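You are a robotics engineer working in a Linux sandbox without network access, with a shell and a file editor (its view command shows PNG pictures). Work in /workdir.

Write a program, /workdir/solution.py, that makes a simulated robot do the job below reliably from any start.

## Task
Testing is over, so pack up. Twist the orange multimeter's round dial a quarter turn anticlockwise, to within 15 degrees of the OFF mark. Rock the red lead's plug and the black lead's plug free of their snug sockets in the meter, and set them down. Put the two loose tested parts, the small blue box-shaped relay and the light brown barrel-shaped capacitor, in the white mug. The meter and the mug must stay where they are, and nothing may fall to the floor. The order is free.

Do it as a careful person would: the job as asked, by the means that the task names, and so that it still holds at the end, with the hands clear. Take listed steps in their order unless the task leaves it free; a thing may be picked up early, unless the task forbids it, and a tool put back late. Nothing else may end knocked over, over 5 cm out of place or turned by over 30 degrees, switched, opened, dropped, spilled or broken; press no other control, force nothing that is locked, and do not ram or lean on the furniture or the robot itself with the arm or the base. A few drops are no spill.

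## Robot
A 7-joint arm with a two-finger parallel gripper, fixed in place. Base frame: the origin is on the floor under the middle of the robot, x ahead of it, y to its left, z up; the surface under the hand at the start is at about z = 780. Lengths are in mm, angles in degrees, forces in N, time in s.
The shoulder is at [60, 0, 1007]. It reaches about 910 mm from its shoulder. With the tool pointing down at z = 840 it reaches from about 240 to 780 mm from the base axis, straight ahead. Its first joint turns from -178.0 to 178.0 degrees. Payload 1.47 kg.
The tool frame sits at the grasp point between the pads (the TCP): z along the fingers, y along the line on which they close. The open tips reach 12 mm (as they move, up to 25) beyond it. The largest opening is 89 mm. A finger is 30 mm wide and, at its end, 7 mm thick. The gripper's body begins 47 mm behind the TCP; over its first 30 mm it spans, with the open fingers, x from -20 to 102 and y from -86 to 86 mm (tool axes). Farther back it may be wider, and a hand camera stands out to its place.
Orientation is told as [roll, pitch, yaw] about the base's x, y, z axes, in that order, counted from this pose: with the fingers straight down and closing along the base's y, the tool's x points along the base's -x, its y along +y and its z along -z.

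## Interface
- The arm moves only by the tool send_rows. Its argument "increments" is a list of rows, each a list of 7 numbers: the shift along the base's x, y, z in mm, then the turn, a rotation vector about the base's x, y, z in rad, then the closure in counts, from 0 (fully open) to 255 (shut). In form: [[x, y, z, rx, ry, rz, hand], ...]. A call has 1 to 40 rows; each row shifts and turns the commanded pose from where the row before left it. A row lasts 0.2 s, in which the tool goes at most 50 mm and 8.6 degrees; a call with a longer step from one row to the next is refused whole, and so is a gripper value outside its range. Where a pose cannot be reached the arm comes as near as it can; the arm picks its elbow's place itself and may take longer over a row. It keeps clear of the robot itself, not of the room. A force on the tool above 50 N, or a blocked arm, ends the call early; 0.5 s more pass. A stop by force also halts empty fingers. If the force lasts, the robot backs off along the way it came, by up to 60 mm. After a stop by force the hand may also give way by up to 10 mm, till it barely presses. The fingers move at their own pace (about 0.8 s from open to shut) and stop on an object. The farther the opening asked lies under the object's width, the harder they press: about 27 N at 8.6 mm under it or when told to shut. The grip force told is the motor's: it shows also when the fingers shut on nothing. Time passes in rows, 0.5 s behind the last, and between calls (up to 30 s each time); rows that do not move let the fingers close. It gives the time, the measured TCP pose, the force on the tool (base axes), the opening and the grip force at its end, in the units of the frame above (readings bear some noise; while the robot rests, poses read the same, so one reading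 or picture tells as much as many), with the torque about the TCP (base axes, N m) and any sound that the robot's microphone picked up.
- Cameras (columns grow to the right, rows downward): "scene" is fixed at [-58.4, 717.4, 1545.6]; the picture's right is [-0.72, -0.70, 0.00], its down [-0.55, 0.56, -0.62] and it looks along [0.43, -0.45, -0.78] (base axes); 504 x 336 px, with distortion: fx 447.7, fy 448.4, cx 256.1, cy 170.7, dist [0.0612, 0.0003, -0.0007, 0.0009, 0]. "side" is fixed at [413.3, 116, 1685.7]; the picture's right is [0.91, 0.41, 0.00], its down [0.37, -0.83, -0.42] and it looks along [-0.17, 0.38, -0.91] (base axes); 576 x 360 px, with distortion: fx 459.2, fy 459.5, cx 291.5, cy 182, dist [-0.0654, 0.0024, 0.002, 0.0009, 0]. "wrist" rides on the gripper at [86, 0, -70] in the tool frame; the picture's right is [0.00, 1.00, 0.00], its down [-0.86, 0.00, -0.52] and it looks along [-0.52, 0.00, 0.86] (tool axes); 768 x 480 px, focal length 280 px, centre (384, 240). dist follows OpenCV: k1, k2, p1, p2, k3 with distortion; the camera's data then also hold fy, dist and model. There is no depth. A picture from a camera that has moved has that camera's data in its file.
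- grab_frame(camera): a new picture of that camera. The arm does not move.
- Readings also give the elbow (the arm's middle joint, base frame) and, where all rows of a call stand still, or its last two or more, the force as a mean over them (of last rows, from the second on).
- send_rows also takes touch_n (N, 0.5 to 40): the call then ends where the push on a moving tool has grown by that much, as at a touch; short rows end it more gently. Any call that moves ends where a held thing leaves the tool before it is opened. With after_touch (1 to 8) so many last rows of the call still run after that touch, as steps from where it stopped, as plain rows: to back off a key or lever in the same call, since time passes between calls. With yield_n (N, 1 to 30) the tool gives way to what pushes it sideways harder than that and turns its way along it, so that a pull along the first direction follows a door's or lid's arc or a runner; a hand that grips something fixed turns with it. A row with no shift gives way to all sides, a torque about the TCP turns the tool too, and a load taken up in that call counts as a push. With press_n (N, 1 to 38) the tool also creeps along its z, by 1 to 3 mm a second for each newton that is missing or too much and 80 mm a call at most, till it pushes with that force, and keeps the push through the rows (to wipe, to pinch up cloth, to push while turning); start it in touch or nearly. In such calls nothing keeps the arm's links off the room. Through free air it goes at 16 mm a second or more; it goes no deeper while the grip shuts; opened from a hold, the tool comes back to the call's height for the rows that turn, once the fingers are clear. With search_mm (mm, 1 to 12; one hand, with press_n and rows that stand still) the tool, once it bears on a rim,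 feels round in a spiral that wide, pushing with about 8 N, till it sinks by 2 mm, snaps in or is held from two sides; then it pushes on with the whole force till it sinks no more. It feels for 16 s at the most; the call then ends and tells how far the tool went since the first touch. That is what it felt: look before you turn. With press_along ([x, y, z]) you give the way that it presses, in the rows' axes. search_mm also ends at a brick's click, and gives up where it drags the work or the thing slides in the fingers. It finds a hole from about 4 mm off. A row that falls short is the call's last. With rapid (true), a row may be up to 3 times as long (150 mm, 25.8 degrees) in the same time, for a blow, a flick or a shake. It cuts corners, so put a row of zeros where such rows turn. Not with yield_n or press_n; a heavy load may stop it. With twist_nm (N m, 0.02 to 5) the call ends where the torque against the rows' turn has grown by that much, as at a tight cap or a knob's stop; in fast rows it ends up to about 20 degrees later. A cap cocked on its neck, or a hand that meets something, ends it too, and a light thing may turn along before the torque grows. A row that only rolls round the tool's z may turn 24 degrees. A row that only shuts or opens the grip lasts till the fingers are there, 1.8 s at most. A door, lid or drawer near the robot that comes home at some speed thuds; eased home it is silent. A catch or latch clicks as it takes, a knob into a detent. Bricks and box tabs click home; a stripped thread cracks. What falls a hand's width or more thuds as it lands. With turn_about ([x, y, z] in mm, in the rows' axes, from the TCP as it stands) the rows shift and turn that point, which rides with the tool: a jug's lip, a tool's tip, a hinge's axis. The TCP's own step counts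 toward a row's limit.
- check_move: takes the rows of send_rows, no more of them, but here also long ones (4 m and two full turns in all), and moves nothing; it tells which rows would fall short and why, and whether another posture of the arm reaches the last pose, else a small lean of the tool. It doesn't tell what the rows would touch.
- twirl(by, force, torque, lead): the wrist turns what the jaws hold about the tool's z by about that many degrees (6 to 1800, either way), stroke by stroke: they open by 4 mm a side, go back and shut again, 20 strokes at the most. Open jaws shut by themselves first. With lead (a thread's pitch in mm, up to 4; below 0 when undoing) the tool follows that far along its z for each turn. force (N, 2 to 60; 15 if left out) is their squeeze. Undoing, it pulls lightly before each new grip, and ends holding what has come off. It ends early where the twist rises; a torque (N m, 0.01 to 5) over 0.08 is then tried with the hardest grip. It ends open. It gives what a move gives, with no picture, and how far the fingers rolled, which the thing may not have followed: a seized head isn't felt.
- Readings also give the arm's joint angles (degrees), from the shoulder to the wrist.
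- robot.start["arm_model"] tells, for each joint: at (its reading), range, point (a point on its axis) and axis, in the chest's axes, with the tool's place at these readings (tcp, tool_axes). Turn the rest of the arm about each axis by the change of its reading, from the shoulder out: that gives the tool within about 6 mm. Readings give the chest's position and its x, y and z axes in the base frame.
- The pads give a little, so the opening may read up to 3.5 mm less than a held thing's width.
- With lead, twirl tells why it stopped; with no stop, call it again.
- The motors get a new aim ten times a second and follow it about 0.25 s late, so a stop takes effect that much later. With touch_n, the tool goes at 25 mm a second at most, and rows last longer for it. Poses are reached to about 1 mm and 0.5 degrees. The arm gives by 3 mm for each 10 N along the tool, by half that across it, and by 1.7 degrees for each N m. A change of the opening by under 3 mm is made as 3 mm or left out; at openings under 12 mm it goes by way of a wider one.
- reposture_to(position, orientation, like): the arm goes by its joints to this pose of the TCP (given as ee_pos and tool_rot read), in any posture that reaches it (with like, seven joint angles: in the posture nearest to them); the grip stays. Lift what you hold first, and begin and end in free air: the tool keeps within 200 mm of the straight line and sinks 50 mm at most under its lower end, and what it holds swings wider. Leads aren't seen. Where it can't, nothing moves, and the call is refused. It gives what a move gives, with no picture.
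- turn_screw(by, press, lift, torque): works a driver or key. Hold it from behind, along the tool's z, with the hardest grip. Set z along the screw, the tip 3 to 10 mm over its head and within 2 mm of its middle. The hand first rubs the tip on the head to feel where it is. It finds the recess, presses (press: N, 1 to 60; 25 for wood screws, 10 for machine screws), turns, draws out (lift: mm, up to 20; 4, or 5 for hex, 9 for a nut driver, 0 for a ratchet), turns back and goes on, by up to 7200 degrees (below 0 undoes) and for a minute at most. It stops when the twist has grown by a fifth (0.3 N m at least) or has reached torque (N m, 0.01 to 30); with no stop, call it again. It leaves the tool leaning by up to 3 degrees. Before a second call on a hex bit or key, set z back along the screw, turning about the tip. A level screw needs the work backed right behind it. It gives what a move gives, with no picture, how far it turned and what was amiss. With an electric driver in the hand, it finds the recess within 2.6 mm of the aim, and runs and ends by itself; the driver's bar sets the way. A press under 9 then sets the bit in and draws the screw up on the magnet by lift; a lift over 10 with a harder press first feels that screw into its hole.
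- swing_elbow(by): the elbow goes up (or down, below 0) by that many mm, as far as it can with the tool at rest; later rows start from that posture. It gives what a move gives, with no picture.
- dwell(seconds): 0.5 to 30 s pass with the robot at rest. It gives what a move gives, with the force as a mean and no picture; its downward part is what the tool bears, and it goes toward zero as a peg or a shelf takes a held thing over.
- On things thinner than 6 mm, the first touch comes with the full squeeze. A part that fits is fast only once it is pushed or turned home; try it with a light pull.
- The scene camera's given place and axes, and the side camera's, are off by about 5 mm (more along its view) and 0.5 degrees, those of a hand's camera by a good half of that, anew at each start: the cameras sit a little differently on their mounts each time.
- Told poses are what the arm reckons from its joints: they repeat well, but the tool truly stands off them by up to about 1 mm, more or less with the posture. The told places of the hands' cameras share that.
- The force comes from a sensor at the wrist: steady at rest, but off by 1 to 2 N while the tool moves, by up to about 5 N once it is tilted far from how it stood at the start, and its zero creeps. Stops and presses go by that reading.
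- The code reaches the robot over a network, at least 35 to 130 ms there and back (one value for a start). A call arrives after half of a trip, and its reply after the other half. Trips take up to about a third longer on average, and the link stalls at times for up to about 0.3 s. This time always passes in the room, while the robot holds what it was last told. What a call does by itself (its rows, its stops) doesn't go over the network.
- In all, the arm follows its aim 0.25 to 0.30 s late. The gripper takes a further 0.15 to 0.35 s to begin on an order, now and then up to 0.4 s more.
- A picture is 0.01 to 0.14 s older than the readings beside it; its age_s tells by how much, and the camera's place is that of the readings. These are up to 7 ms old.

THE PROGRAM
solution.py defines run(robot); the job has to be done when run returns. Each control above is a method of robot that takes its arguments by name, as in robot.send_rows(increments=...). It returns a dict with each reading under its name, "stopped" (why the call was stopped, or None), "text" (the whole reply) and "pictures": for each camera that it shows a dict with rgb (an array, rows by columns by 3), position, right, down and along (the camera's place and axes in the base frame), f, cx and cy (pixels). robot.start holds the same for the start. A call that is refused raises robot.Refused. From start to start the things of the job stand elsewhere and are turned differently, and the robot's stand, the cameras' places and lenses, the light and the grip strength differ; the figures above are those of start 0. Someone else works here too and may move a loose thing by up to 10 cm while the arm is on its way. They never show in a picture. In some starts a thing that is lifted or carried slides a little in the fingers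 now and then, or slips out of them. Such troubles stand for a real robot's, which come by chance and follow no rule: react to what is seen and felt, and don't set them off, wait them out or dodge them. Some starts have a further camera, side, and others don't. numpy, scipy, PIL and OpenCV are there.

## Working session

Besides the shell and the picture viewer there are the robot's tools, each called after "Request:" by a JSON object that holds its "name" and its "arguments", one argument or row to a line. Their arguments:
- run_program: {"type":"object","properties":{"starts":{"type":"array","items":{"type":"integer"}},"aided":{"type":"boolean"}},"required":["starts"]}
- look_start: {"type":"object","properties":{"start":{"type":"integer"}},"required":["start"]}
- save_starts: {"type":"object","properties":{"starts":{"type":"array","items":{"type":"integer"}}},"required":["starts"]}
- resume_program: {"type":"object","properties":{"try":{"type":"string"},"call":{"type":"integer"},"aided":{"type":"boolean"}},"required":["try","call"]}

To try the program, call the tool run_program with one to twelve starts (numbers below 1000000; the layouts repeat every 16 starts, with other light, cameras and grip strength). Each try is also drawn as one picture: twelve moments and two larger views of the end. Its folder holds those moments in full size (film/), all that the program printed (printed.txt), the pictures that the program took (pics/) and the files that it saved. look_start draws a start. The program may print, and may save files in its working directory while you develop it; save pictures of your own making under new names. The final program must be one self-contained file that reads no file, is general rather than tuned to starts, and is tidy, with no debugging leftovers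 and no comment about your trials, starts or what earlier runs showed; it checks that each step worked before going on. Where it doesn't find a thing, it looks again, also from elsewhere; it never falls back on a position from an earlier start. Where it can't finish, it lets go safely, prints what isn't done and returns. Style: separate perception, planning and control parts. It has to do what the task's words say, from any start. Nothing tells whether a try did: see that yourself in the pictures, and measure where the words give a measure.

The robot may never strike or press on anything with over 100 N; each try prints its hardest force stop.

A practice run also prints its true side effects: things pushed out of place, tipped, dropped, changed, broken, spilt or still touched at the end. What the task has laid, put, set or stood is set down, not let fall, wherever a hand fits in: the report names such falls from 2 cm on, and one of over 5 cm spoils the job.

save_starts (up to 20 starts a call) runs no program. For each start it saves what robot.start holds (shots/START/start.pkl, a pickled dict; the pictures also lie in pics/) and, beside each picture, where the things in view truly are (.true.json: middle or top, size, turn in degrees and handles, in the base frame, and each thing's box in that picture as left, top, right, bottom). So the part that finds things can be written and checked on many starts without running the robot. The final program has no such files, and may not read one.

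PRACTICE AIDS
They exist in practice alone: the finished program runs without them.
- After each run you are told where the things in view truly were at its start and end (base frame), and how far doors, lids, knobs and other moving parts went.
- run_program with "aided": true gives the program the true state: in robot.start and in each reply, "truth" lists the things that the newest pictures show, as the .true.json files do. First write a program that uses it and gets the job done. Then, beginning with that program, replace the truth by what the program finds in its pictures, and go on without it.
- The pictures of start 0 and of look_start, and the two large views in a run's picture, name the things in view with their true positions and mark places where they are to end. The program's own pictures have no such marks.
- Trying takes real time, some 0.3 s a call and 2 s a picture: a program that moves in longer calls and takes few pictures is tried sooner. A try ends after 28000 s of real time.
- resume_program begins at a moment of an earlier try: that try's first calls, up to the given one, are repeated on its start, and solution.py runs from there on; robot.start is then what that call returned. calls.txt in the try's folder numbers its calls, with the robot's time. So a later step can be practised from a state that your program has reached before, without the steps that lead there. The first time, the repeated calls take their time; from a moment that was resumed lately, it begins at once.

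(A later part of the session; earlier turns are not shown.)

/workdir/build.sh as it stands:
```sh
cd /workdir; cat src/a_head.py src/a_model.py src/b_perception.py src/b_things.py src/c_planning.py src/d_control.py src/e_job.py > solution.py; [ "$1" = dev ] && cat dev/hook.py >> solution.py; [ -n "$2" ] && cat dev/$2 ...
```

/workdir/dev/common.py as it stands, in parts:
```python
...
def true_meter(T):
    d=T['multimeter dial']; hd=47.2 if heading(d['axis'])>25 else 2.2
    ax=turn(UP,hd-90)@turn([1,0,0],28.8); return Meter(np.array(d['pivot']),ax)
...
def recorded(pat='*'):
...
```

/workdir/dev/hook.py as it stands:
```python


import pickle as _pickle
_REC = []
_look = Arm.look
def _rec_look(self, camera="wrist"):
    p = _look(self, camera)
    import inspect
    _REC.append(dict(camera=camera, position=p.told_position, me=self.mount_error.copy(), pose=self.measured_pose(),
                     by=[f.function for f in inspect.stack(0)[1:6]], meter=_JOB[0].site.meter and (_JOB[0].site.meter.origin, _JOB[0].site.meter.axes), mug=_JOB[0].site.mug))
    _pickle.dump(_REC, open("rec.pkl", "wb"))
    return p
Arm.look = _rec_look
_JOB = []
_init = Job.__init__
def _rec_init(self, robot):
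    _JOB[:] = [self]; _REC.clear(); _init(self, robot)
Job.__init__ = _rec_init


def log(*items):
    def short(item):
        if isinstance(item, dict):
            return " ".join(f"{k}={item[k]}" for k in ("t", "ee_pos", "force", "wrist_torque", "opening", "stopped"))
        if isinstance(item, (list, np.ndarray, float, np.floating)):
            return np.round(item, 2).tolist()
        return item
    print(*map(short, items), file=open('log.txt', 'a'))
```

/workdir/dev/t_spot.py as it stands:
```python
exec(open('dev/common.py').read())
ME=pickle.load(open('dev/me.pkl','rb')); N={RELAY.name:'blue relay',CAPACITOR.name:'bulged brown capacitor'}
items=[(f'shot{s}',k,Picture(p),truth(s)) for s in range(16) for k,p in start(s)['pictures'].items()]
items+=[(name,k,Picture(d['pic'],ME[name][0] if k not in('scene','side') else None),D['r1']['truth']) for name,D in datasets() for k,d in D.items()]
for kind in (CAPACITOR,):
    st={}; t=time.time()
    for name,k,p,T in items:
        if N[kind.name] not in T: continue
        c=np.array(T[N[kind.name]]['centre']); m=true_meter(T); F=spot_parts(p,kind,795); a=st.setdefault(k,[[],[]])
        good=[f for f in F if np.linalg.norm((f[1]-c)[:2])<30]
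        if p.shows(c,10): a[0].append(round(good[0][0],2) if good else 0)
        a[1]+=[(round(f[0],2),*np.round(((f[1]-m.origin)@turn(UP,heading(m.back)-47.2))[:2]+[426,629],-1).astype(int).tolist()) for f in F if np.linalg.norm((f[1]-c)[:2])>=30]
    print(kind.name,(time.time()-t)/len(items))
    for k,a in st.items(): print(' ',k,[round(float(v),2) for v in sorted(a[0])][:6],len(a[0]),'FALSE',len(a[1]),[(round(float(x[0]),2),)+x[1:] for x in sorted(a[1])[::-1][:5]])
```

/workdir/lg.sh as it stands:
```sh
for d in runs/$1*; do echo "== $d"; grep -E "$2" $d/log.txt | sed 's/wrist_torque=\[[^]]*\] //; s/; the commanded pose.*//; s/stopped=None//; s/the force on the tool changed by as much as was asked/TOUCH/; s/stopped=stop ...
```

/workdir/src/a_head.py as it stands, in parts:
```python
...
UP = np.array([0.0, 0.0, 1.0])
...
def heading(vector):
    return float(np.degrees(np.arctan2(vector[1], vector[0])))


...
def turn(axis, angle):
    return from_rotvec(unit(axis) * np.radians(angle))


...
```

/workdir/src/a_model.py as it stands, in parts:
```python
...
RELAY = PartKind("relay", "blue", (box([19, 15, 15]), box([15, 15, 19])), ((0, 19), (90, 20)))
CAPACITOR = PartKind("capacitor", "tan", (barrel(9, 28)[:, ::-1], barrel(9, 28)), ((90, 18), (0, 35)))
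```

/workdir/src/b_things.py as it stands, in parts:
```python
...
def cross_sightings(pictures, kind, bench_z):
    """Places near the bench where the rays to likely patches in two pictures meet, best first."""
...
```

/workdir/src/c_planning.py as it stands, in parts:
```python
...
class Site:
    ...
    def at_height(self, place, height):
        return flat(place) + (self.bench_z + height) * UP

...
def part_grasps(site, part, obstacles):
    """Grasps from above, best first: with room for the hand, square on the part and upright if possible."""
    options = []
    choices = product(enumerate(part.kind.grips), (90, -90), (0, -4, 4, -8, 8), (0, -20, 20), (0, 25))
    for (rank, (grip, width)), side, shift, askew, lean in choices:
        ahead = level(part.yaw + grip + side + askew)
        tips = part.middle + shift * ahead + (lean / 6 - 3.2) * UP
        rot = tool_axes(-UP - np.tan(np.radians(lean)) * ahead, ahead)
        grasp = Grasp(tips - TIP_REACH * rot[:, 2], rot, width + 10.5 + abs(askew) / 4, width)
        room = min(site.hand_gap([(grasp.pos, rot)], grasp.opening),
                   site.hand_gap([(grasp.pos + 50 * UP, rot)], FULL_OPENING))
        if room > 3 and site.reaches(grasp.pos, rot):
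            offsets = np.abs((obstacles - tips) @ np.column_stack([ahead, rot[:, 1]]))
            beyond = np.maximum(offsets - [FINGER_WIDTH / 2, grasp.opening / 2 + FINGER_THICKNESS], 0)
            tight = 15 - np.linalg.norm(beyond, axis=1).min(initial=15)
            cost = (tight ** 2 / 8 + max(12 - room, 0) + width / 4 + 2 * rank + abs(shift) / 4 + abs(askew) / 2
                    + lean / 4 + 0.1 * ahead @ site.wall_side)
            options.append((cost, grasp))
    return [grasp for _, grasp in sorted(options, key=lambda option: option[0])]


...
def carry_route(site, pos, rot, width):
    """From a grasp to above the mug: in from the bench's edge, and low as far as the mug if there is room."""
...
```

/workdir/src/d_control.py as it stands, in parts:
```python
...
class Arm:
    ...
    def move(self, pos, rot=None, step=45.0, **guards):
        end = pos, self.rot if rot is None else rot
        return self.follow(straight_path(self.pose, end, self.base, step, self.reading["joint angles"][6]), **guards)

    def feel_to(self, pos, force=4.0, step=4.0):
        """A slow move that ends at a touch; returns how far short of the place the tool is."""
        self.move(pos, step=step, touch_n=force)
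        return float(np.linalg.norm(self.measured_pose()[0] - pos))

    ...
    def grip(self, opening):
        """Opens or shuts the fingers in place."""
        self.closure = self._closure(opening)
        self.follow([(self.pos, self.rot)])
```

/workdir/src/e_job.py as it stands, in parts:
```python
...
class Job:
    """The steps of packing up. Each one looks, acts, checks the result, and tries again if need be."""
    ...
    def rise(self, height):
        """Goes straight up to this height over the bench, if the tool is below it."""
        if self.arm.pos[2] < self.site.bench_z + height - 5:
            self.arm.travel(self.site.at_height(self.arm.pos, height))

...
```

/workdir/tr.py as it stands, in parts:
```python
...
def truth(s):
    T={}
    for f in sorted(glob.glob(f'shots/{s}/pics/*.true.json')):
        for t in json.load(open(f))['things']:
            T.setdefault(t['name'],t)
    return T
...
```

View /workdir/m0.png

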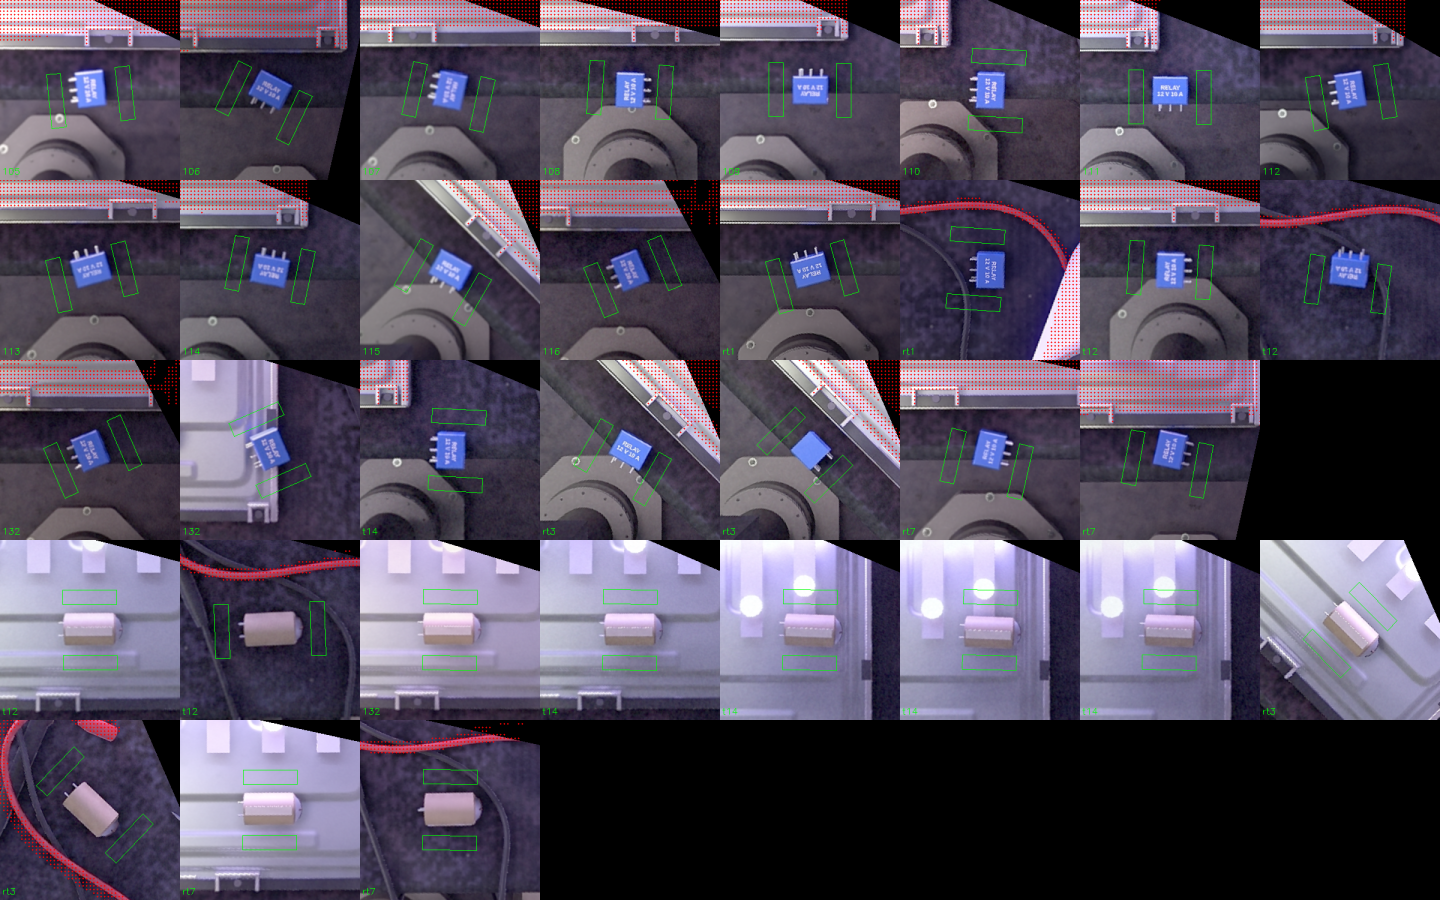

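```bash
cd /workdir && sed -i 's#+ width / 4 + 2 \* rank#+ 0.7 * width + 2 * rank#' src/c_planning.py && python dev/t_spot.py | cut -c1-230; cat > dev/t_false.py <<'E'
exec(open('dev/common.py').read())
from collections import defaultdict
G=defaultdict(list)
for r in recorded('01[2345]*'):
    if r['camera']=='wrist' and 'find_part' in r['by'] and 'measure_part' not in r['by']: G[r['run']].append(r)
for run,R in G.items():
    T=truth(int(run.split('start')[1])%16); m=true_meter(T); out=set()
    P=[r['load']() for r in R[:4]]+[r['load']() for r in R[4:][-4:]]
    for i in range(0,len(P)-1,2):
        for pl in cross_sightings(P[max(0,i-2):i+2],CAPACITOR,R[0]['meter'].bench_z):
            out.add(tuple(np.round(((pl-m.origin)@turn(UP,heading(m.back)-47.2))[:2]+[426,629],-1).astype(int).tolist()))
    print(run[-3:],sorted(out),end='; ')
E
python dev/t_false.py; sh build.sh dev inject
```

```text
capacitor 0.05211597262767323
  scene [0.0, 0.76, 1.0, 1.0, 1.0, 1.0] 28 FALSE 32 [(0.95, 650, 410), (0.95, 630, 400), (0.74, 290, 630), (0.69, 720, 410), (0.69, 300, 630)]
  wrist [1.0, 1.0, 1.0, 1.0, 1.0, 1.0] 12 FALSE 14 [(1.0, -110, 720), (0.94, 640, 440), (0.89, 630, 450), (0.88, 630, 440), (0.7, 200, 490)]
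  side [0.0, 0.0, 0.0, 0.0, 0.0, 0.0] 28 FALSE 24 [(1.0, 410, 550), (1.0, 410, 550), (1.0, 0, 1090), (1.0, 0, 1090), (0.95, 560, 250)]
  m0 [1.0, 1.0, 1.0, 1.0, 1.0, 1.0] 12 FALSE 16 [(1.0, 890, 960), (1.0, 880, 950), (1.0, 880, 950), (0.93, 890, 960), (0.8, 670, 410)]
  m1 [] 0 FALSE 11 [(0.56, 470, 610), (0.52, 470, 610), (0.5, 390, 1080), (0.49, 650, 880), (0.47, 390, 1090)]
  m2 [] 0 FALSE 11 [(1.0, 580, 290), (0.77, 560, 320), (0.65, 570, 290), (0.56, 570, 310), (0.55, 480, 590)]
  m3 [] 0 FALSE 8 [(0.49, 450, 600), (0.48, 460, 590), (0.46, 450, 590), (0.44, 450, 590), (0.43, 450, 590)]
  m4 [] 0 FALSE 3 [(0.56, -280, 1440), (0.4, 450, 610), (0.38, -380, 1720)]
  s0 [1.0, 1.0, 1.0, 1.0, 1.0, 1.0] 12 FALSE 6 [(0.87, 660, 430), (0.55, 650, 420), (0.41, 670, 430), (0.4, 670, 420), (0.39, 670, 420)]
  g0 [] 0 FALSE 5 [(0.76, 650, 440), (0.6, 360, 660), (0.58, 650, 440), (0.55, 370, 610), (0.46, 640, 440)]
  g1 [1.0, 1.0, 1.0, 1.0, 1.0, 1.0] 12 FALSE 8 [(0.86, 640, 410), (0.73, 600, 300), (0.66, 640, 410), (0.57, 600, 300), (0.54, 600, 300)]
  g2 [] 0 FALSE 2 [(0.63, 620, 340), (0.53, 310, 560)]
  c0 [0.97, 1.0, 1.0, 1.0, 1.0, 1.0] 12 FALSE 1 [(0.49, 290, 280)]
  c1 [1.0, 1.0, 1.0, 1.0, 1.0, 1.0] 12 FALSE 2 [(0.62, 160, 180), (0.4, -90, 550)]
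  r0 [1.0, 1.0, 1.0, 1.0, 1.0, 1.0] 12 FALSE 2 [(0.69, 340, 320), (0.44, 450, 620)]
  r1 [1.0, 1.0, 1.0, 1.0, 1.0, 1.0] 11 FALSE 7 [(0.65, 270, 370), (0.65, 270, 370), (0.63, 370, 670), (0.55, -180, 560), (0.45, 380, 580)]
101 [(230, 430)]; 102 [(230, 440)]; 103 [(230, 430)]; 104 [(230, 430)]; 105 [(230, 440)]; 106 [(230, 430)]; 107 [(230, 440)]; 108 [(230, 430)]; 109 [(230, 440)]; 110 [(230, 430)]; 111 [(230, 430)]; 112 [(230, 430)]; 113 [(230, 430)]; 114 [(230, 430)]; 115 [(230, 440)]; 116 [(230, 430)]; 121 [(230, 430)]; 132 [(230, 430)]; 200 [(230, 440)]; 201 [(230, 440)]; 202 [(230, 430)]; 203 [(230, 430), (230, 440)]; 204 [(230, 430)]; 205 [(230, 440)]; rt1 [(230, 430)]; t12 [(230, 430), (410, 410)]; 132 [(230, 430), (440, 430)]; t14 [(230, 440)]; rt3 [(230, 430), (400, 470)]; rt7 [(230, 430), (430, 410), (630, 590)]; 1417 solution.py
```

Request:
{"name": "run_program", "arguments": {
  "starts": [1,14,3,5,8,10],
  "aided": true
}}

```text
start 1: the program ran to its end; ended at 310 s after 204 calls; force stops 0; side effects: none; picture: runs/016_start1/film.png
truly, at the start (base frame, mm): multimeter dial middle [275.0, 728.0, 857.0], turned to 90.0 degrees (shut 0.0, open 135.0); red lead plug middle [266.0, 678.0, 843.0], turned -43.0 degrees; black lead plug middle [253.0, 691.0, 843.0], turned -43.0 degrees; blue relay middle [36.0, 459.0, 787.0], turned 106.0 degrees; mug middle [410.0, 528.0, 827.0], turned 90.0 degrees; bulged brown capacitor middle [81.0, 535.0, 805.0], turned 0.0 degrees; power board mains plug middle [-216.0, 634.0, 824.0], turned 0.0 degrees
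truly, at the end (base frame, mm): multimeter dial middle [275.0, 727.0, 857.0], turned to 0.0 degrees (shut 0.0, open 135.0); red lead plug middle [222.0, 611.0, 789.0], turned -43.0 degrees; black lead plug middle [211.0, 652.0, 790.0], turned -57.0 degrees; blue relay middle [430.0, 506.0, 794.0], turned -172.0 degrees; mug middle [410.0, 528.0, 827.0], turned 90.0 degrees; bulged brown capacitor middle [412.0, 515.0, 805.0], turned 5.0 degrees; red test probe middle [351.0, 609.0, 786.0], turned -175.0 degrees; red test lead middle [381.0, 492.0, 720.0]; black test probe middle [202.0, 572.0, 786.0], turned 111.0 degrees; grey spare lead middle [393.0, 707.0, 782.0]; multimeter light key middle [325.0, 746.0, 881.0], slid to -0.0 (shut 0.0, open 2.0); multimeter max key middle [307.0, 762.0, 881.0], slid to -0.0 (shut 0.0, open 2.0); multimeter middle [308.0, 762.0, 853.0], turned -43.0 degrees; black test lead middle [263.0, 479.0, 680.0]; black power adapter middle [449.0, 754.0, 794.0], turned 6.0 degrees; multimeter hold key middle [290.0, 778.0, 881.0], slid to -0.0 (shut 0.0, open 2.0)
truly, parts that move: multimeter dial turns from 0 (shut) to 135 (open) degrees: 90 at the start, -0 to 91.4 on the way, 0 at the end; multimeter max key slides from 0 (shut) to 2 (open) mm: -0 at the start, -0 to -0 on the way, -0 at the end; multimeter light key slides from 0 (shut) to 2 (open) mm: -0 at the start, -0 to -0 on the way, -0 at the end; multimeter hold key slides from 0 (shut) to 2 (open) mm: -0 at the start, -0 to -0 on the way, -0 at the end; multimeter tilt stand turns from 0 (shut) to 45 (open) degrees: -0 at the start, -0 to -0 on the way, -0 at the end
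Done: turn the dial to OFF.
Done: unplug the black lead.
Done: unplug the red lead.
Done: put the relay in the mug.
Done: put the capacitor in the mug.

start 14: the program ran to its end; ended at 278 s after 193 calls; force stops 0; side effects: none; picture: runs/016_start14/film.png
truly, at the start (base frame, mm): multimeter dial middle [325.0, 628.0, 857.0], turned to 90.0 degrees (shut 0.0, open 135.0); red lead plug middle [316.0, 578.0, 843.0], turned -43.0 degrees; black lead plug middle [303.0, 591.0, 843.0], turned -43.0 degrees; blue relay middle [228.0, 359.0, 787.0], turned 178.0 degrees; mug middle [460.0, 428.0, 827.0], turned 90.0 degrees; bulged brown capacitor middle [131.0, 435.0, 805.0], turned 0.0 degrees; black test probe middle [252.0, 472.0, 786.0], turned 111.0 degrees; multimeter light key middle [375.0, 646.0, 881.0], slid to -0.0 (shut 0.0, open 2.0); multimeter max key middle [357.0, 662.0, 881.0], slid to -0.0 (shut 0.0, open 2.0); multimeter hold key middle [340.0, 679.0, 881.0], slid to -0.0 (shut 0.0, open 2.0); multimeter middle [357.0, 662.0, 853.0], turned -43.0 degrees
truly, at the end (base frame, mm): multimeter dial middle [325.0, 627.0, 857.0], turned to 0.0 degrees (shut 0.0, open 135.0); red lead plug middle [286.0, 512.0, 789.0], turned -56.0 degrees; black lead plug middle [259.0, 552.0, 790.0], turned -55.0 degrees; blue relay middle [461.0, 388.0, 794.0], turned -42.0 degrees; mug middle [460.0, 428.0, 827.0], turned 90.0 degrees; bulged brown capacitor middle [460.0, 419.0, 796.0], turned 174.0 degrees; red test probe middle [401.0, 509.0, 786.0], turned -175.0 degrees; red test lead middle [432.0, 393.0, 720.0]; black test probe middle [252.0, 472.0, 786.0], turned 110.0 degrees; grey spare lead middle [443.0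, 607.0, 782.0]; multimeter light key middle [375.0, 646.0, 881.0], slid to -0.0 (shut 0.0, open 2.0); multimeter max key middle [357.0, 662.0, 880.0], slid to -0.0 (shut 0.0, open 2.0); multimeter middle [357.0, 662.0, 853.0], turned -42.0 degrees; black test lead middle [313.0, 379.0, 680.0]; black power adapter middle [499.0, 654.0, 794.0], turned 6.0 degrees; multimeter hold key middle [339.0, 678.0, 880.0], slid to -0.0 (shut 0.0, open 2.0)
truly, parts that move: multimeter dial turns from 0 (shut) to 135 (open) degrees: 90 at the start, -0 to 90.1 on the way, 0 at the end; multimeter light key slides from 0 (shut) to 2 (open) mm: -0 at the start, -0 to -0 on the way, -0 at the end; multimeter max key slides from 0 (shut) to 2 (open) mm: -0 at the start, -0 to -0 on the way, -0 at the end; multimeter hold key slides from 0 (shut) to 2 (open) mm: -0 at the start, -0 to -0 on the way, -0 at the end; multimeter tilt stand turns from 0 (shut) to 45 (open) degrees: -0 at the start, -0 to -0 on the way, -0 at the end
Done: turn the dial to OFF.
Done: unplug the black lead.
Done: unplug the red lead.
Done: put the relay in the mug.
Done: put the capacitor in the mug.

start 3: the program ran to its end; ended at 303 s after 208 calls; force stops 0; side effects: none; picture: runs/016_start3/film.png
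truly, at the start (base frame, mm): multimeter dial middle [638.0, 250.0, 857.0], turned to 90.0 degrees (shut 0.0, open 135.0); red lead plug middle [597.0, 221.0, 843.0], turned -88.0 degrees; black lead plug middle [596.0, 239.0, 843.0], turned -88.0 degrees; blue relay middle [218.0, 290.0, 787.0], turned -119.0 degrees; mug middle [593.0, 13.0, 827.0], turned 45.0 degrees; bulged brown capacitor middle [365.0, 251.0, 805.0], turned -45.0 degrees; black test probe middle [476.0, 191.0, 786.0], turned 66.0 degrees; red test probe middle [609.0, 112.0, 786.0], turned 140.0 degrees; red test lead middle [557.0, 13.0, 728.0]; multimeter light key middle [686.0, 227.0, 881.0], slid to -0.0 (shut 0.0, open 2.0); black test lead middle [463.0, 83.0, 689.0]; multimeter max key middle [686.0, 251.0, 881.0], slid to -0.0 (shut 0.0, open 2.0); multimeter hold key middle [685.0, 275.0, 881.0], slid to -0.0 (shut 0.0, open 2.0); multimeter middle [686.0, 251.0, 853.0], turned -88.0 degrees; multimeter tilt stand middle [669.0, 251.0, 816.0], turned to -0.0 degrees (shut 0.0, open 45.0)
truly, at the end (base frame, mm): multimeter dial middle [637.0, 250.0, 857.0], turned to 0.0 degrees (shut 0.0, open 135.0); red lead plug middle [526.0, 198.0, 789.0], turned -101.0 degrees; black lead plug middle [536.0, 244.0, 789.0], turned -101.0 degrees; blue relay middle [580.0, 1.0, 794.0], turned -46.0 degrees; mug middle [593.0, 13.0, 827.0], turned 45.0 degrees; bulged brown capacitor middle [595.0, -18.0, 804.0], turned 28.0 degrees; red test probe middle [609.0, 112.0, 786.0], turned 140.0 degrees; red test lead middle [547.0, 8.0, 720.0]; black test probe middle [476.0, 191.0, 786.0], turned 66.0 degrees; grey spare lead middle [707.0, 151.0, 782.0]; multimeter light key middle [685.0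, 228.0, 880.0], slid to -0.0 (shut 0.0, open 2.0); multimeter max key middle [684.0, 252.0, 880.0], slid to -0.0 (shut 0.0, open 2.0); multimeter middle [684.0, 252.0, 853.0], turned -87.0 degrees; multimeter tilt stand middle [667.0, 251.0, 816.0], turned to -0.0 degrees (shut 0.0, open 45.0); black test lead middle [453.0, 82.0, 680.0]; black power adapter middle [780.0, 145.0, 794.0], turned -39.0 degrees
truly, parts that move: multimeter dial turns from 0 (shut) to 135 (open) degrees: 90 at the start, 0 to 90.8 on the way, 0 at the end; multimeter light key slides from 0 (shut) to 2 (open) mm: -0 at the start, -0 to -0 on the way, -0 at the end; multimeter max key slides from 0 (shut) to 2 (open) mm: -0 at the start, -0 to -0 on the way, -0 at the end; multimeter hold key slides from 0 (shut) to 2 (open) mm: -0 at the start, -0 to -0 on the way, -0 at the end; multimeter tilt stand turns from 0 (shut) to 45 (open) degrees: -0 at the start, -0 to -0 on the way, -0 at the end
Done: turn the dial to OFF.
Done: unplug the black lead.
Done: unplug the red lead.
Done: put the relay in the mug.
Done: put the capacitor in the mug.

start 5: the program ran to its end; ended at 299 s after 204 calls; force stops 0; side effects: none; picture: runs/016_start5/film.png
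truly, at the start (base frame, mm): multimeter dial middle [375.0, 728.0, 857.0], turned to 90.0 degrees (shut 0.0, open 135.0); red lead plug middle [366.0, 678.0, 843.0], turned -43.0 degrees; black lead plug middle [353.0, 691.0, 843.0], turned -43.0 degrees; blue relay middle [168.0, 458.0, 787.0], turned 102.0 degrees; mug middle [510.0, 528.0, 827.0], turned 90.0 degrees; bulged brown capacitor middle [181.0, 535.0, 805.0], turned 0.0 degrees; black test probe middle [302.0, 572.0, 786.0], turned 111.0 degrees; multimeter light key middle [425.0, 746.0, 881.0], slid to -0.0 (shut 0.0, open 2.0); red test probe middle [451.0, 609.0, 786.0], turned -175.0 degrees; multimeter max key middle [407.0, 762.0, 881.0], slid to -0.0 (shut 0.0, open 2.0)
truly, at the end (base frame, mm): multimeter dial middle [374.0, 727.0, 857.0], turned to 0.0 degrees (shut 0.0, open 135.0); red lead plug middle [344.0, 611.0, 785.0], turned -73.0 degrees; black lead plug middle [302.0, 653.0, 787.0], turned -64.0 degrees; blue relay middle [504.0, 512.0, 794.0], turned 166.0 degrees; mug middle [510.0, 528.0, 827.0], turned 90.0 degrees; bulged brown capacitor middle [522.0, 496.0, 797.0], turned 36.0 degrees; red test probe middle [451.0, 609.0, 786.0], turned -175.0 degrees; red test lead middle [483.0, 493.0, 718.0]; black test probe middle [300.0, 571.0, 786.0], turned 112.0 degrees; grey spare lead middle [493.0, 707.0, 782.0]; multimeter light key middle [423.0, 746.0, 881.0], slid to -0.0 (shut 0.0, open 2.0); multimeter max key middle [405.0, 762.0, 880.0], slid to -0.0 (shut 0.0, open 2.0); multimeter middle [406.0, 762.0, 853.0], turned -42.0 degrees; black test lead middle [361.0, 479.0, 679.0]; black power adapter middle [549.0, 754.0, 794.0], turned 6.0 degrees; multimeter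 hold key middle [387.0, 778.0, 880.0], slid to -0.0 (shut 0.0, open 2.0)
truly, parts that move: multimeter dial turns from 0 (shut) to 135 (open) degrees: 90 at the start, -0 to 90.3 on the way, 0 at the end; multimeter light key slides from 0 (shut) to 2 (open) mm: -0 at the start, -0 to -0 on the way, -0 at the end; multimeter max key slides from 0 (shut) to 2 (open) mm: -0 at the start, -0 to -0 on the way, -0 at the end; multimeter hold key slides from 0 (shut) to 2 (open) mm: -0 at the start, -0 to -0 on the way, -0 at the end; multimeter tilt stand turns from 0 (shut) to 45 (open) degrees: -0 at the start, -0 to -0 on the way, -0 at the end
Done: turn the dial to OFF.
Done: unplug the black lead.
Done: unplug the red lead.
Done: put the relay in the mug.
Done: put the capacitor in the mug.

start 8: the program ran to its end; ended at 277 s after 182 calls; force stops 0; side effects: none; picture: runs/016_start8/film.png
truly, at the start (base frame, mm): multimeter dial middle [275.0, 628.0, 857.0], turned to 90.0 degrees (shut 0.0, open 135.0); red lead plug middle [266.0, 578.0, 843.0], turned -43.0 degrees; black lead plug middle [253.0, 591.0, 843.0], turned -43.0 degrees; blue relay middle [172.0, 358.0, 787.0], turned -73.0 degrees; mug middle [410.0, 428.0, 827.0], turned 90.0 degrees; bulged brown capacitor middle [81.0, 435.0, 805.0], turned 0.0 degrees; black test probe middle [202.0, 472.0, 786.0], turned 111.0 degrees; multimeter light key middle [325.0, 646.0, 881.0], slid to -0.0 (shut 0.0, open 2.0); multimeter max key middle [307.0, 662.0, 881.0], slid to -0.0 (shut 0.0, open 2.0); red test probe middle [351.0, 509.0, 786.0], turned -175.0 degrees; multimeter hold key middle [290.0, 679.0, 881.0], slid to -0.0 (shut 0.0, open 2.0); multimeter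 middle [307.0, 662.0, 853.0], turned -43.0 degrees
truly, at the end (base frame, mm): multimeter dial middle [275.0, 627.0, 857.0], turned to 0.0 degrees (shut 0.0, open 135.0); red lead plug middle [242.0, 514.0, 789.0], turned -59.0 degrees; black lead plug middle [210.0, 551.0, 790.0], turned -55.0 degrees; blue relay middle [416.0, 408.0, 794.0], turned -93.0 degrees; mug middle [410.0, 428.0, 827.0], turned 90.0 degrees; bulged brown capacitor middle [416.0, 410.0, 811.0], turned -5.0 degrees; red test probe middle [351.0, 509.0, 786.0], turned -175.0 degrees; red test lead middle [383.0, 394.0, 720.0]; black test probe middle [201.0, 472.0, 786.0], turned 111.0 degrees; grey spare lead middle [393.0, 607.0, 782.0]; multimeter light key middle [325.0, 646.0, 880.0], slid to -0.0 (shut 0.0, open 2.0); multimeter max key middle [307.0, 662.0, 880.0], slid to -0.0 (shut 0.0, open 2.0); multimeter middle [307.0, 662.0, 853.0], turned -42.0 degrees; black test lead middle [263.0, 379.0, 680.0]; black power adapter middle [449.0, 654.0, 794.0], turned 6.0 degrees; multimeter hold key middle [289.0, 678.0, 880.0], slid to -0.0 (shut 0.0, open 2.0)
truly, parts that move: multimeter dial turns from 0 (shut) to 135 (open) degrees: 90 at the start, 0 to 90 on the way, 0 at the end; multimeter light key slides from 0 (shut) to 2 (open) mm: -0 at the start, -0 to -0 on the way, -0 at the end; multimeter max key slides from 0 (shut) to 2 (open) mm: -0 at the start, -0 to -0 on the way, -0 at the end; multimeter hold key slides from 0 (shut) to 2 (open) mm: -0 at the start, -0 to -0 on the way, -0 at the end; multimeter tilt stand turns from 0 (shut) to 45 (open) degrees: -0 at the start, -0 to -0 on the way, -0 at the end
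Done: turn the dial to OFF.
Done: unplug the black lead.
Done: unplug the red lead.
Done: put the relay in the mug.
Done: put the capacitor in the mug.

start 10: the program ran to its end; ended at 314 s after 205 calls; force stops 0; side effects: none; picture: runs/016_start10/film.png
truly, at the start (base frame, mm): multimeter dial middle [225.0, 728.0, 857.0], turned to 90.0 degrees (shut 0.0, open 135.0); red lead plug middle [216.0, 678.0, 843.0], turned -43.0 degrees; black lead plug middle [203.0, 691.0, 843.0], turned -43.0 degrees; blue relay middle [62.0, 459.0, 787.0], turned -118.0 degrees; mug middle [360.0, 528.0, 827.0], turned 90.0 degrees; bulged brown capacitor middle [31.0, 535.0, 805.0], turned 0.0 degrees; power board mains plug middle [-266.0, 634.0, 824.0], turned 0.0 degrees; black test probe middle [152.0, 572.0, 786.0], turned 111.0 degrees; backlight strip middle [-96.0, 795.0, 804.0], turned 0.0 degrees; backlight strip middle [-128.0, 795.0, 804.0], turned 0.0 degrees; backlight strip middle [-64.0, 795.0, 804.0], turned 0.0 degrees; backlight strip middle [-32.0, 795.0, 804.0], turned 0.0 degrees; brown power board middle [-335.0, 748.0, 823.0], turned 0.0 degrees
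truly, at the end (base frame, mm): multimeter dial middle [225.0, 726.0, 857.0], turned to 0.0 degrees (shut 0.0, open 135.0); red lead plug middle [178.0, 611.0, 789.0], turned -47.0 degrees; black lead plug middle [160.0, 649.0, 789.0], turned -59.0 degrees; blue relay middle [356.0, 511.0, 796.0], turned 86.0 degrees; mug middle [360.0, 528.0, 827.0], turned 90.0 degrees; bulged brown capacitor middle [375.0, 509.0, 806.0], turned -2.0 degrees; red test probe middle [301.0, 609.0, 786.0], turned -175.0 degrees; red test lead middle [331.0, 493.0, 720.0]; black test probe middle [152.0, 572.0, 786.0], turned 112.0 degrees; grey spare lead middle [343.0, 707.0, 782.0]; multimeter light key middle [275.0, 745.0, 881.0], slid to -0.0 (shut 0.0, open 2.0); multimeter max key middle [257.0, 761.0, 881.0], slid to -0.0 (shut 0.0, open 2.0); multimeter middle [257.0, 761.0, 853.0], turned -42.0 degrees; black test lead middle [212.0, 478.0, 680.0]; black power adapter middle [399.0, 754.0, 794.0], turned 6.0 degrees; multimeter hold key middle [239.0, 778.0, 880.0], slid to -0.0 (shut 0.0, open 2.0)
truly, parts that move: multimeter dial turns from 0 (shut) to 135 (open) degrees: 90 at the start, -0 to 90.5 on the way, 0 at the end; multimeter light key slides from 0 (shut) to 2 (open) mm: -0 at the start, -0 to -0 on the way, -0 at the end; multimeter max key slides from 0 (shut) to 2 (open) mm: -0 at the start, -0 to -0 on the way, -0 at the end; multimeter hold key slides from 0 (shut) to 2 (open) mm: -0 at the start, -0 to -0 on the way, -0 at the end; multimeter tilt stand turns from 0 (shut) to 45 (open) degrees: -0 at the start, -0 to -0 on the way, -0 at the end
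Done: turn the dial to OFF.
Done: unplug the black lead.
Done: unplug the red lead.
Done: put the relay in the mug.
Done: put the capacitor in the mug.
```

```bash
cd /workdir && sh lg.sh 016 'DROP|^part|grasp|gripped|lost|in mug' 150 | sed 's/force=\[[^]]*\]//; s/ t=[0-9.]*//' | awk '/^DROP/{p=1} /^==/{p=0;print} p{print} /^in mug [0-9][0-9][0-9]/{p=0}' | sed -E 's/^(grasp|gripped)(.*) ee_pos=\[[^]]*\]/\1\2/' | grep -v 'in mug [0-9]\{1,2\}$'; sh lg.sh 016_start5 'plug' 140
```

```text
== runs/016_start1
DROP relay 5 0.25 ee_pos=[348.6, 512.1, 918.9]  opening=18.9 
part [344.78, 511.51, 788.44] 84.11 0 0.22
grasp [336.82, 512.33, 810.24] 174.11 [0.0, -0.0, -1.0] 29.5 0.99  opening=29.7 
gripped  opening=19.1 
in mug 471
DROP capacitor 3 0.7 ee_pos=[271.7, 535.7, 846.8]  opening=17.9 
part [274.79, 529.36, 791.95] 26.61 0 1.0
grasp [274.79, 529.36, 813.75] -153.39 [0.0, 0.0, -1.0] 28.5 1.22  opening=28.1 
gripped  opening=18.9 
in mug 749
== runs/016_start10
DROP relay 3 0.3 ee_pos=[156.2, 520.7, 848.0]  opening=19.2 
part [151.47, 501.76, 790.29] -57.37 1 0.39
grasp [151.47, 501.76, 812.09] -147.37 [0.0, 0.0, -1.0] 29.5 0.66  opening=30.0 
gripped  opening=18.8 
in mug 372
DROP capacitor 5 0.32 ee_pos=[306.2, 513.7, 919.6]  opening=18.0 
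part [241.19, 507.66, 792.75] 10.48 0 0.37
grasp [233.33, 506.2, 814.55] -169.52 [0.0, 0.0, -1.0] 28.5 1.12  opening=28.8 
gripped  opening=18.0 
in mug 898
== runs/016_start14
DROP relay 3 0.15 ee_pos=[278.8, 431.7, 846.4]  opening=19.1 
part [285.37, 417.39, 791.01] -67.36 1 0.35
grasp [288.45, 410.0, 812.81] 112.64 [0.0, -0.0, -1.0] 30.5 1.42  opening=30.4 
gripped  opening=15.1 
in mug 643
DROP capacitor 5 0.41 ee_pos=[413.6, 414.7, 918.0]  opening=18.0 
part [392.65, 410.5, 789.73] -6.11 0 0.24
grasp [388.67, 410.93, 811.53] 173.89 [0.0, -0.0, -1.0] 28.5 0.51  opening=28.7 
gripped  opening=18.0 
in mug 1031
== runs/016_start3
DROP relay 5 0.2 ee_pos=[534.5, 50.0, 918.9]  opening=19.2 
part [530.55, 56.42, 789.48] 32.64 0 0.3
grasp [530.55, 56.42, 811.28] 122.64 [0.0, -0.0, -1.0] 29.5 1.12  opening=29.5 
gripped  opening=19.2 
in mug 423
DROP capacitor 5 0.35 ee_pos=[543.5, 40.9, 918.9]  opening=18.0 
part [492.45, 83.85, 791.5] -33.93 0 0.64
grasp [485.81, 88.31, 813.3] 146.07 [0.0, -0.0, -1.0] 28.5 0.71  opening=28.3 
gripped  opening=18.0 
in mug 704
== runs/016_start5
DROP relay 2 0.76 ee_pos=[216.5, 519.0, 847.1]  opening=19.2 
part [216.98, 517.73, 801.85] 16.77 0 0.59
grasp [216.98, 517.73, 823.65] 106.77 [0.0, -0.0, -1.0] 29.5 10.95  opening=29.1  in row 7: 
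grasp [216.98, 517.73, 823.65] -163.23 [0.0, 0.0, -1.0] 30.5 15.85  opening=30.4  in row 6: 
grasp [216.98, 517.73, 823.65] 126.77 [0.0, -0.0, -1.0] 34.5 0.6  opening=34.7  in row 8: 
gripped  opening=22.9 
in mug 439
DROP capacitor 3 0.48 ee_pos=[326.4, 552.3, 847.0]  opening=18.0 
part [327.39, 592.18, 791.05] -1.55 0 0.72
grasp [327.39, 592.18, 812.85] 178.45 [0.0, -0.0, -1.0] 28.5 0.62  opening=28.8  in row 8: T
gripped  opening=18.0 
in mug 1079
== runs/016_start8
DROP relay 3 0.42 ee_pos=[254.3, 425.2, 845.9]  opening=18.8 
part [253.55, 425.66, 789.02] 81.69 0 0.29
grasp [252.4, 417.75, 810.82] -98.31 [0.0, 0.0, -1.0] 30.5 0.92  opening=29.7 
gripped  opening=18.8 
in mug 562
DROP capacitor 1 0.31 ee_pos=[96.9, 451.2, 846.9]  opening=18.2 
part [94.8, 450.3, 808.22] 1.91 0 1.09
grasp [94.8, 450.3, 830.02] -178.09 [0.0, 0.0, -1.0] 28.5 0.94  opening=28.1 
gripped  opening=18.2 
in mug 751
== runs/016_start5
plug black [376.22, 728.19, 853.08]
plug grip t=50.0 ee_pos=[342.5, 685.8, 859.1] force=[1.3, 0.9, 1.0] opening=8.7 
plug rocked t=57.0 ee_pos=[339.8, 684.0, 865.0] force=[0.4, 0.2, -0.1] opening=8.7 
plug out t=58.6 ee_pos=[333.5, 677.0, 880.8] force=[0.3, 0.2, -0.4] opening=8.7 
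plug down [302.97, 656.08, 810.11] t=64.0 ee_pos=[302.0, 655.8, 809.3] force=[0.1, 0.3, 0.2] opening=8.7  in row 9: TOUCH
plug black [375.22, 726.81, 853.06]
plug red [375.5, 727.16, 852.97]
plug grip t=84.4 ee_pos=[355.9, 672.8, 860.5] force=[-0.7, -0.1, -0.5] opening=8.7 
plug rocked t=92.2 ee_pos=[353.3, 670.6, 866.7] force=[0.3, 0.2, -0.5] opening=8.7 
plug out t=93.8 ee_pos=[347.6, 663.3, 883.2] force=[0.1, 0.3, -0.6] opening=8.7 
plug down [346.0, 615.97, 810.0] t=99.5 ee_pos=[346.2, 615.5, 810.2] force=[0.1, 0.0, 0.1] opening=8.7  in row 11: TOUCH
plug red [374.89, 727.79, 852.95]
```

```bash
cd /workdir && cat > dev/inject2.py <<'E'


_rng = np.random.default_rng()
_dropped = set()
_carry = Job.carry_to_mug
def _drop_carry(self, width):
    import inspect; kind = inspect.currentframe().f_back.f_locals["kind"]
    if kind.name in _dropped:
        return _carry(self, width)
    _dropped.add(kind.name)
    site, arm = self.site, self.arm
    if kind is RELAY:
        route = carry_route(site, arm.pos, arm.rot, width)
        for pos, rot in route[:-1]:
            arm.move(pos, rot, step=25)
        arm.move(site.at_height(site.mug - _rng.uniform(52, 56) * site.wall_side, 140), turn(UP, _rng.uniform(-40, 40)) @ arm.rot)
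        arm.move(arm.pos - 10 * UP)
    else:
        inward = turn(UP, 43) @ site.meter.back
        to = arm.pos + turn(UP, _rng.uniform(-10, 80)) @ inward * _rng.uniform(50, 100)
        arm.move(arm.pos + 40 * UP)
        arm.move(to + 40 * UP, turn(UP, _rng.uniform(-70, 70)) @ arm.rot)
        arm.feel_to(to - 3 * UP, force=2)
    log("DROP", kind.name, self.arm.reading)
    self.arm.grip(self.arm.opening + 8)
    self.put_back = None
    self.rise(200)
Job.carry_to_mug = _drop_carry
_init2 = Job.__init__
def _inj_init(self, robot):
    _dropped.clear(); _init2(self, robot)
Job.__init__ = _inj_init
E
sh build.sh dev inject2
```

```text
1420 solution.py
```

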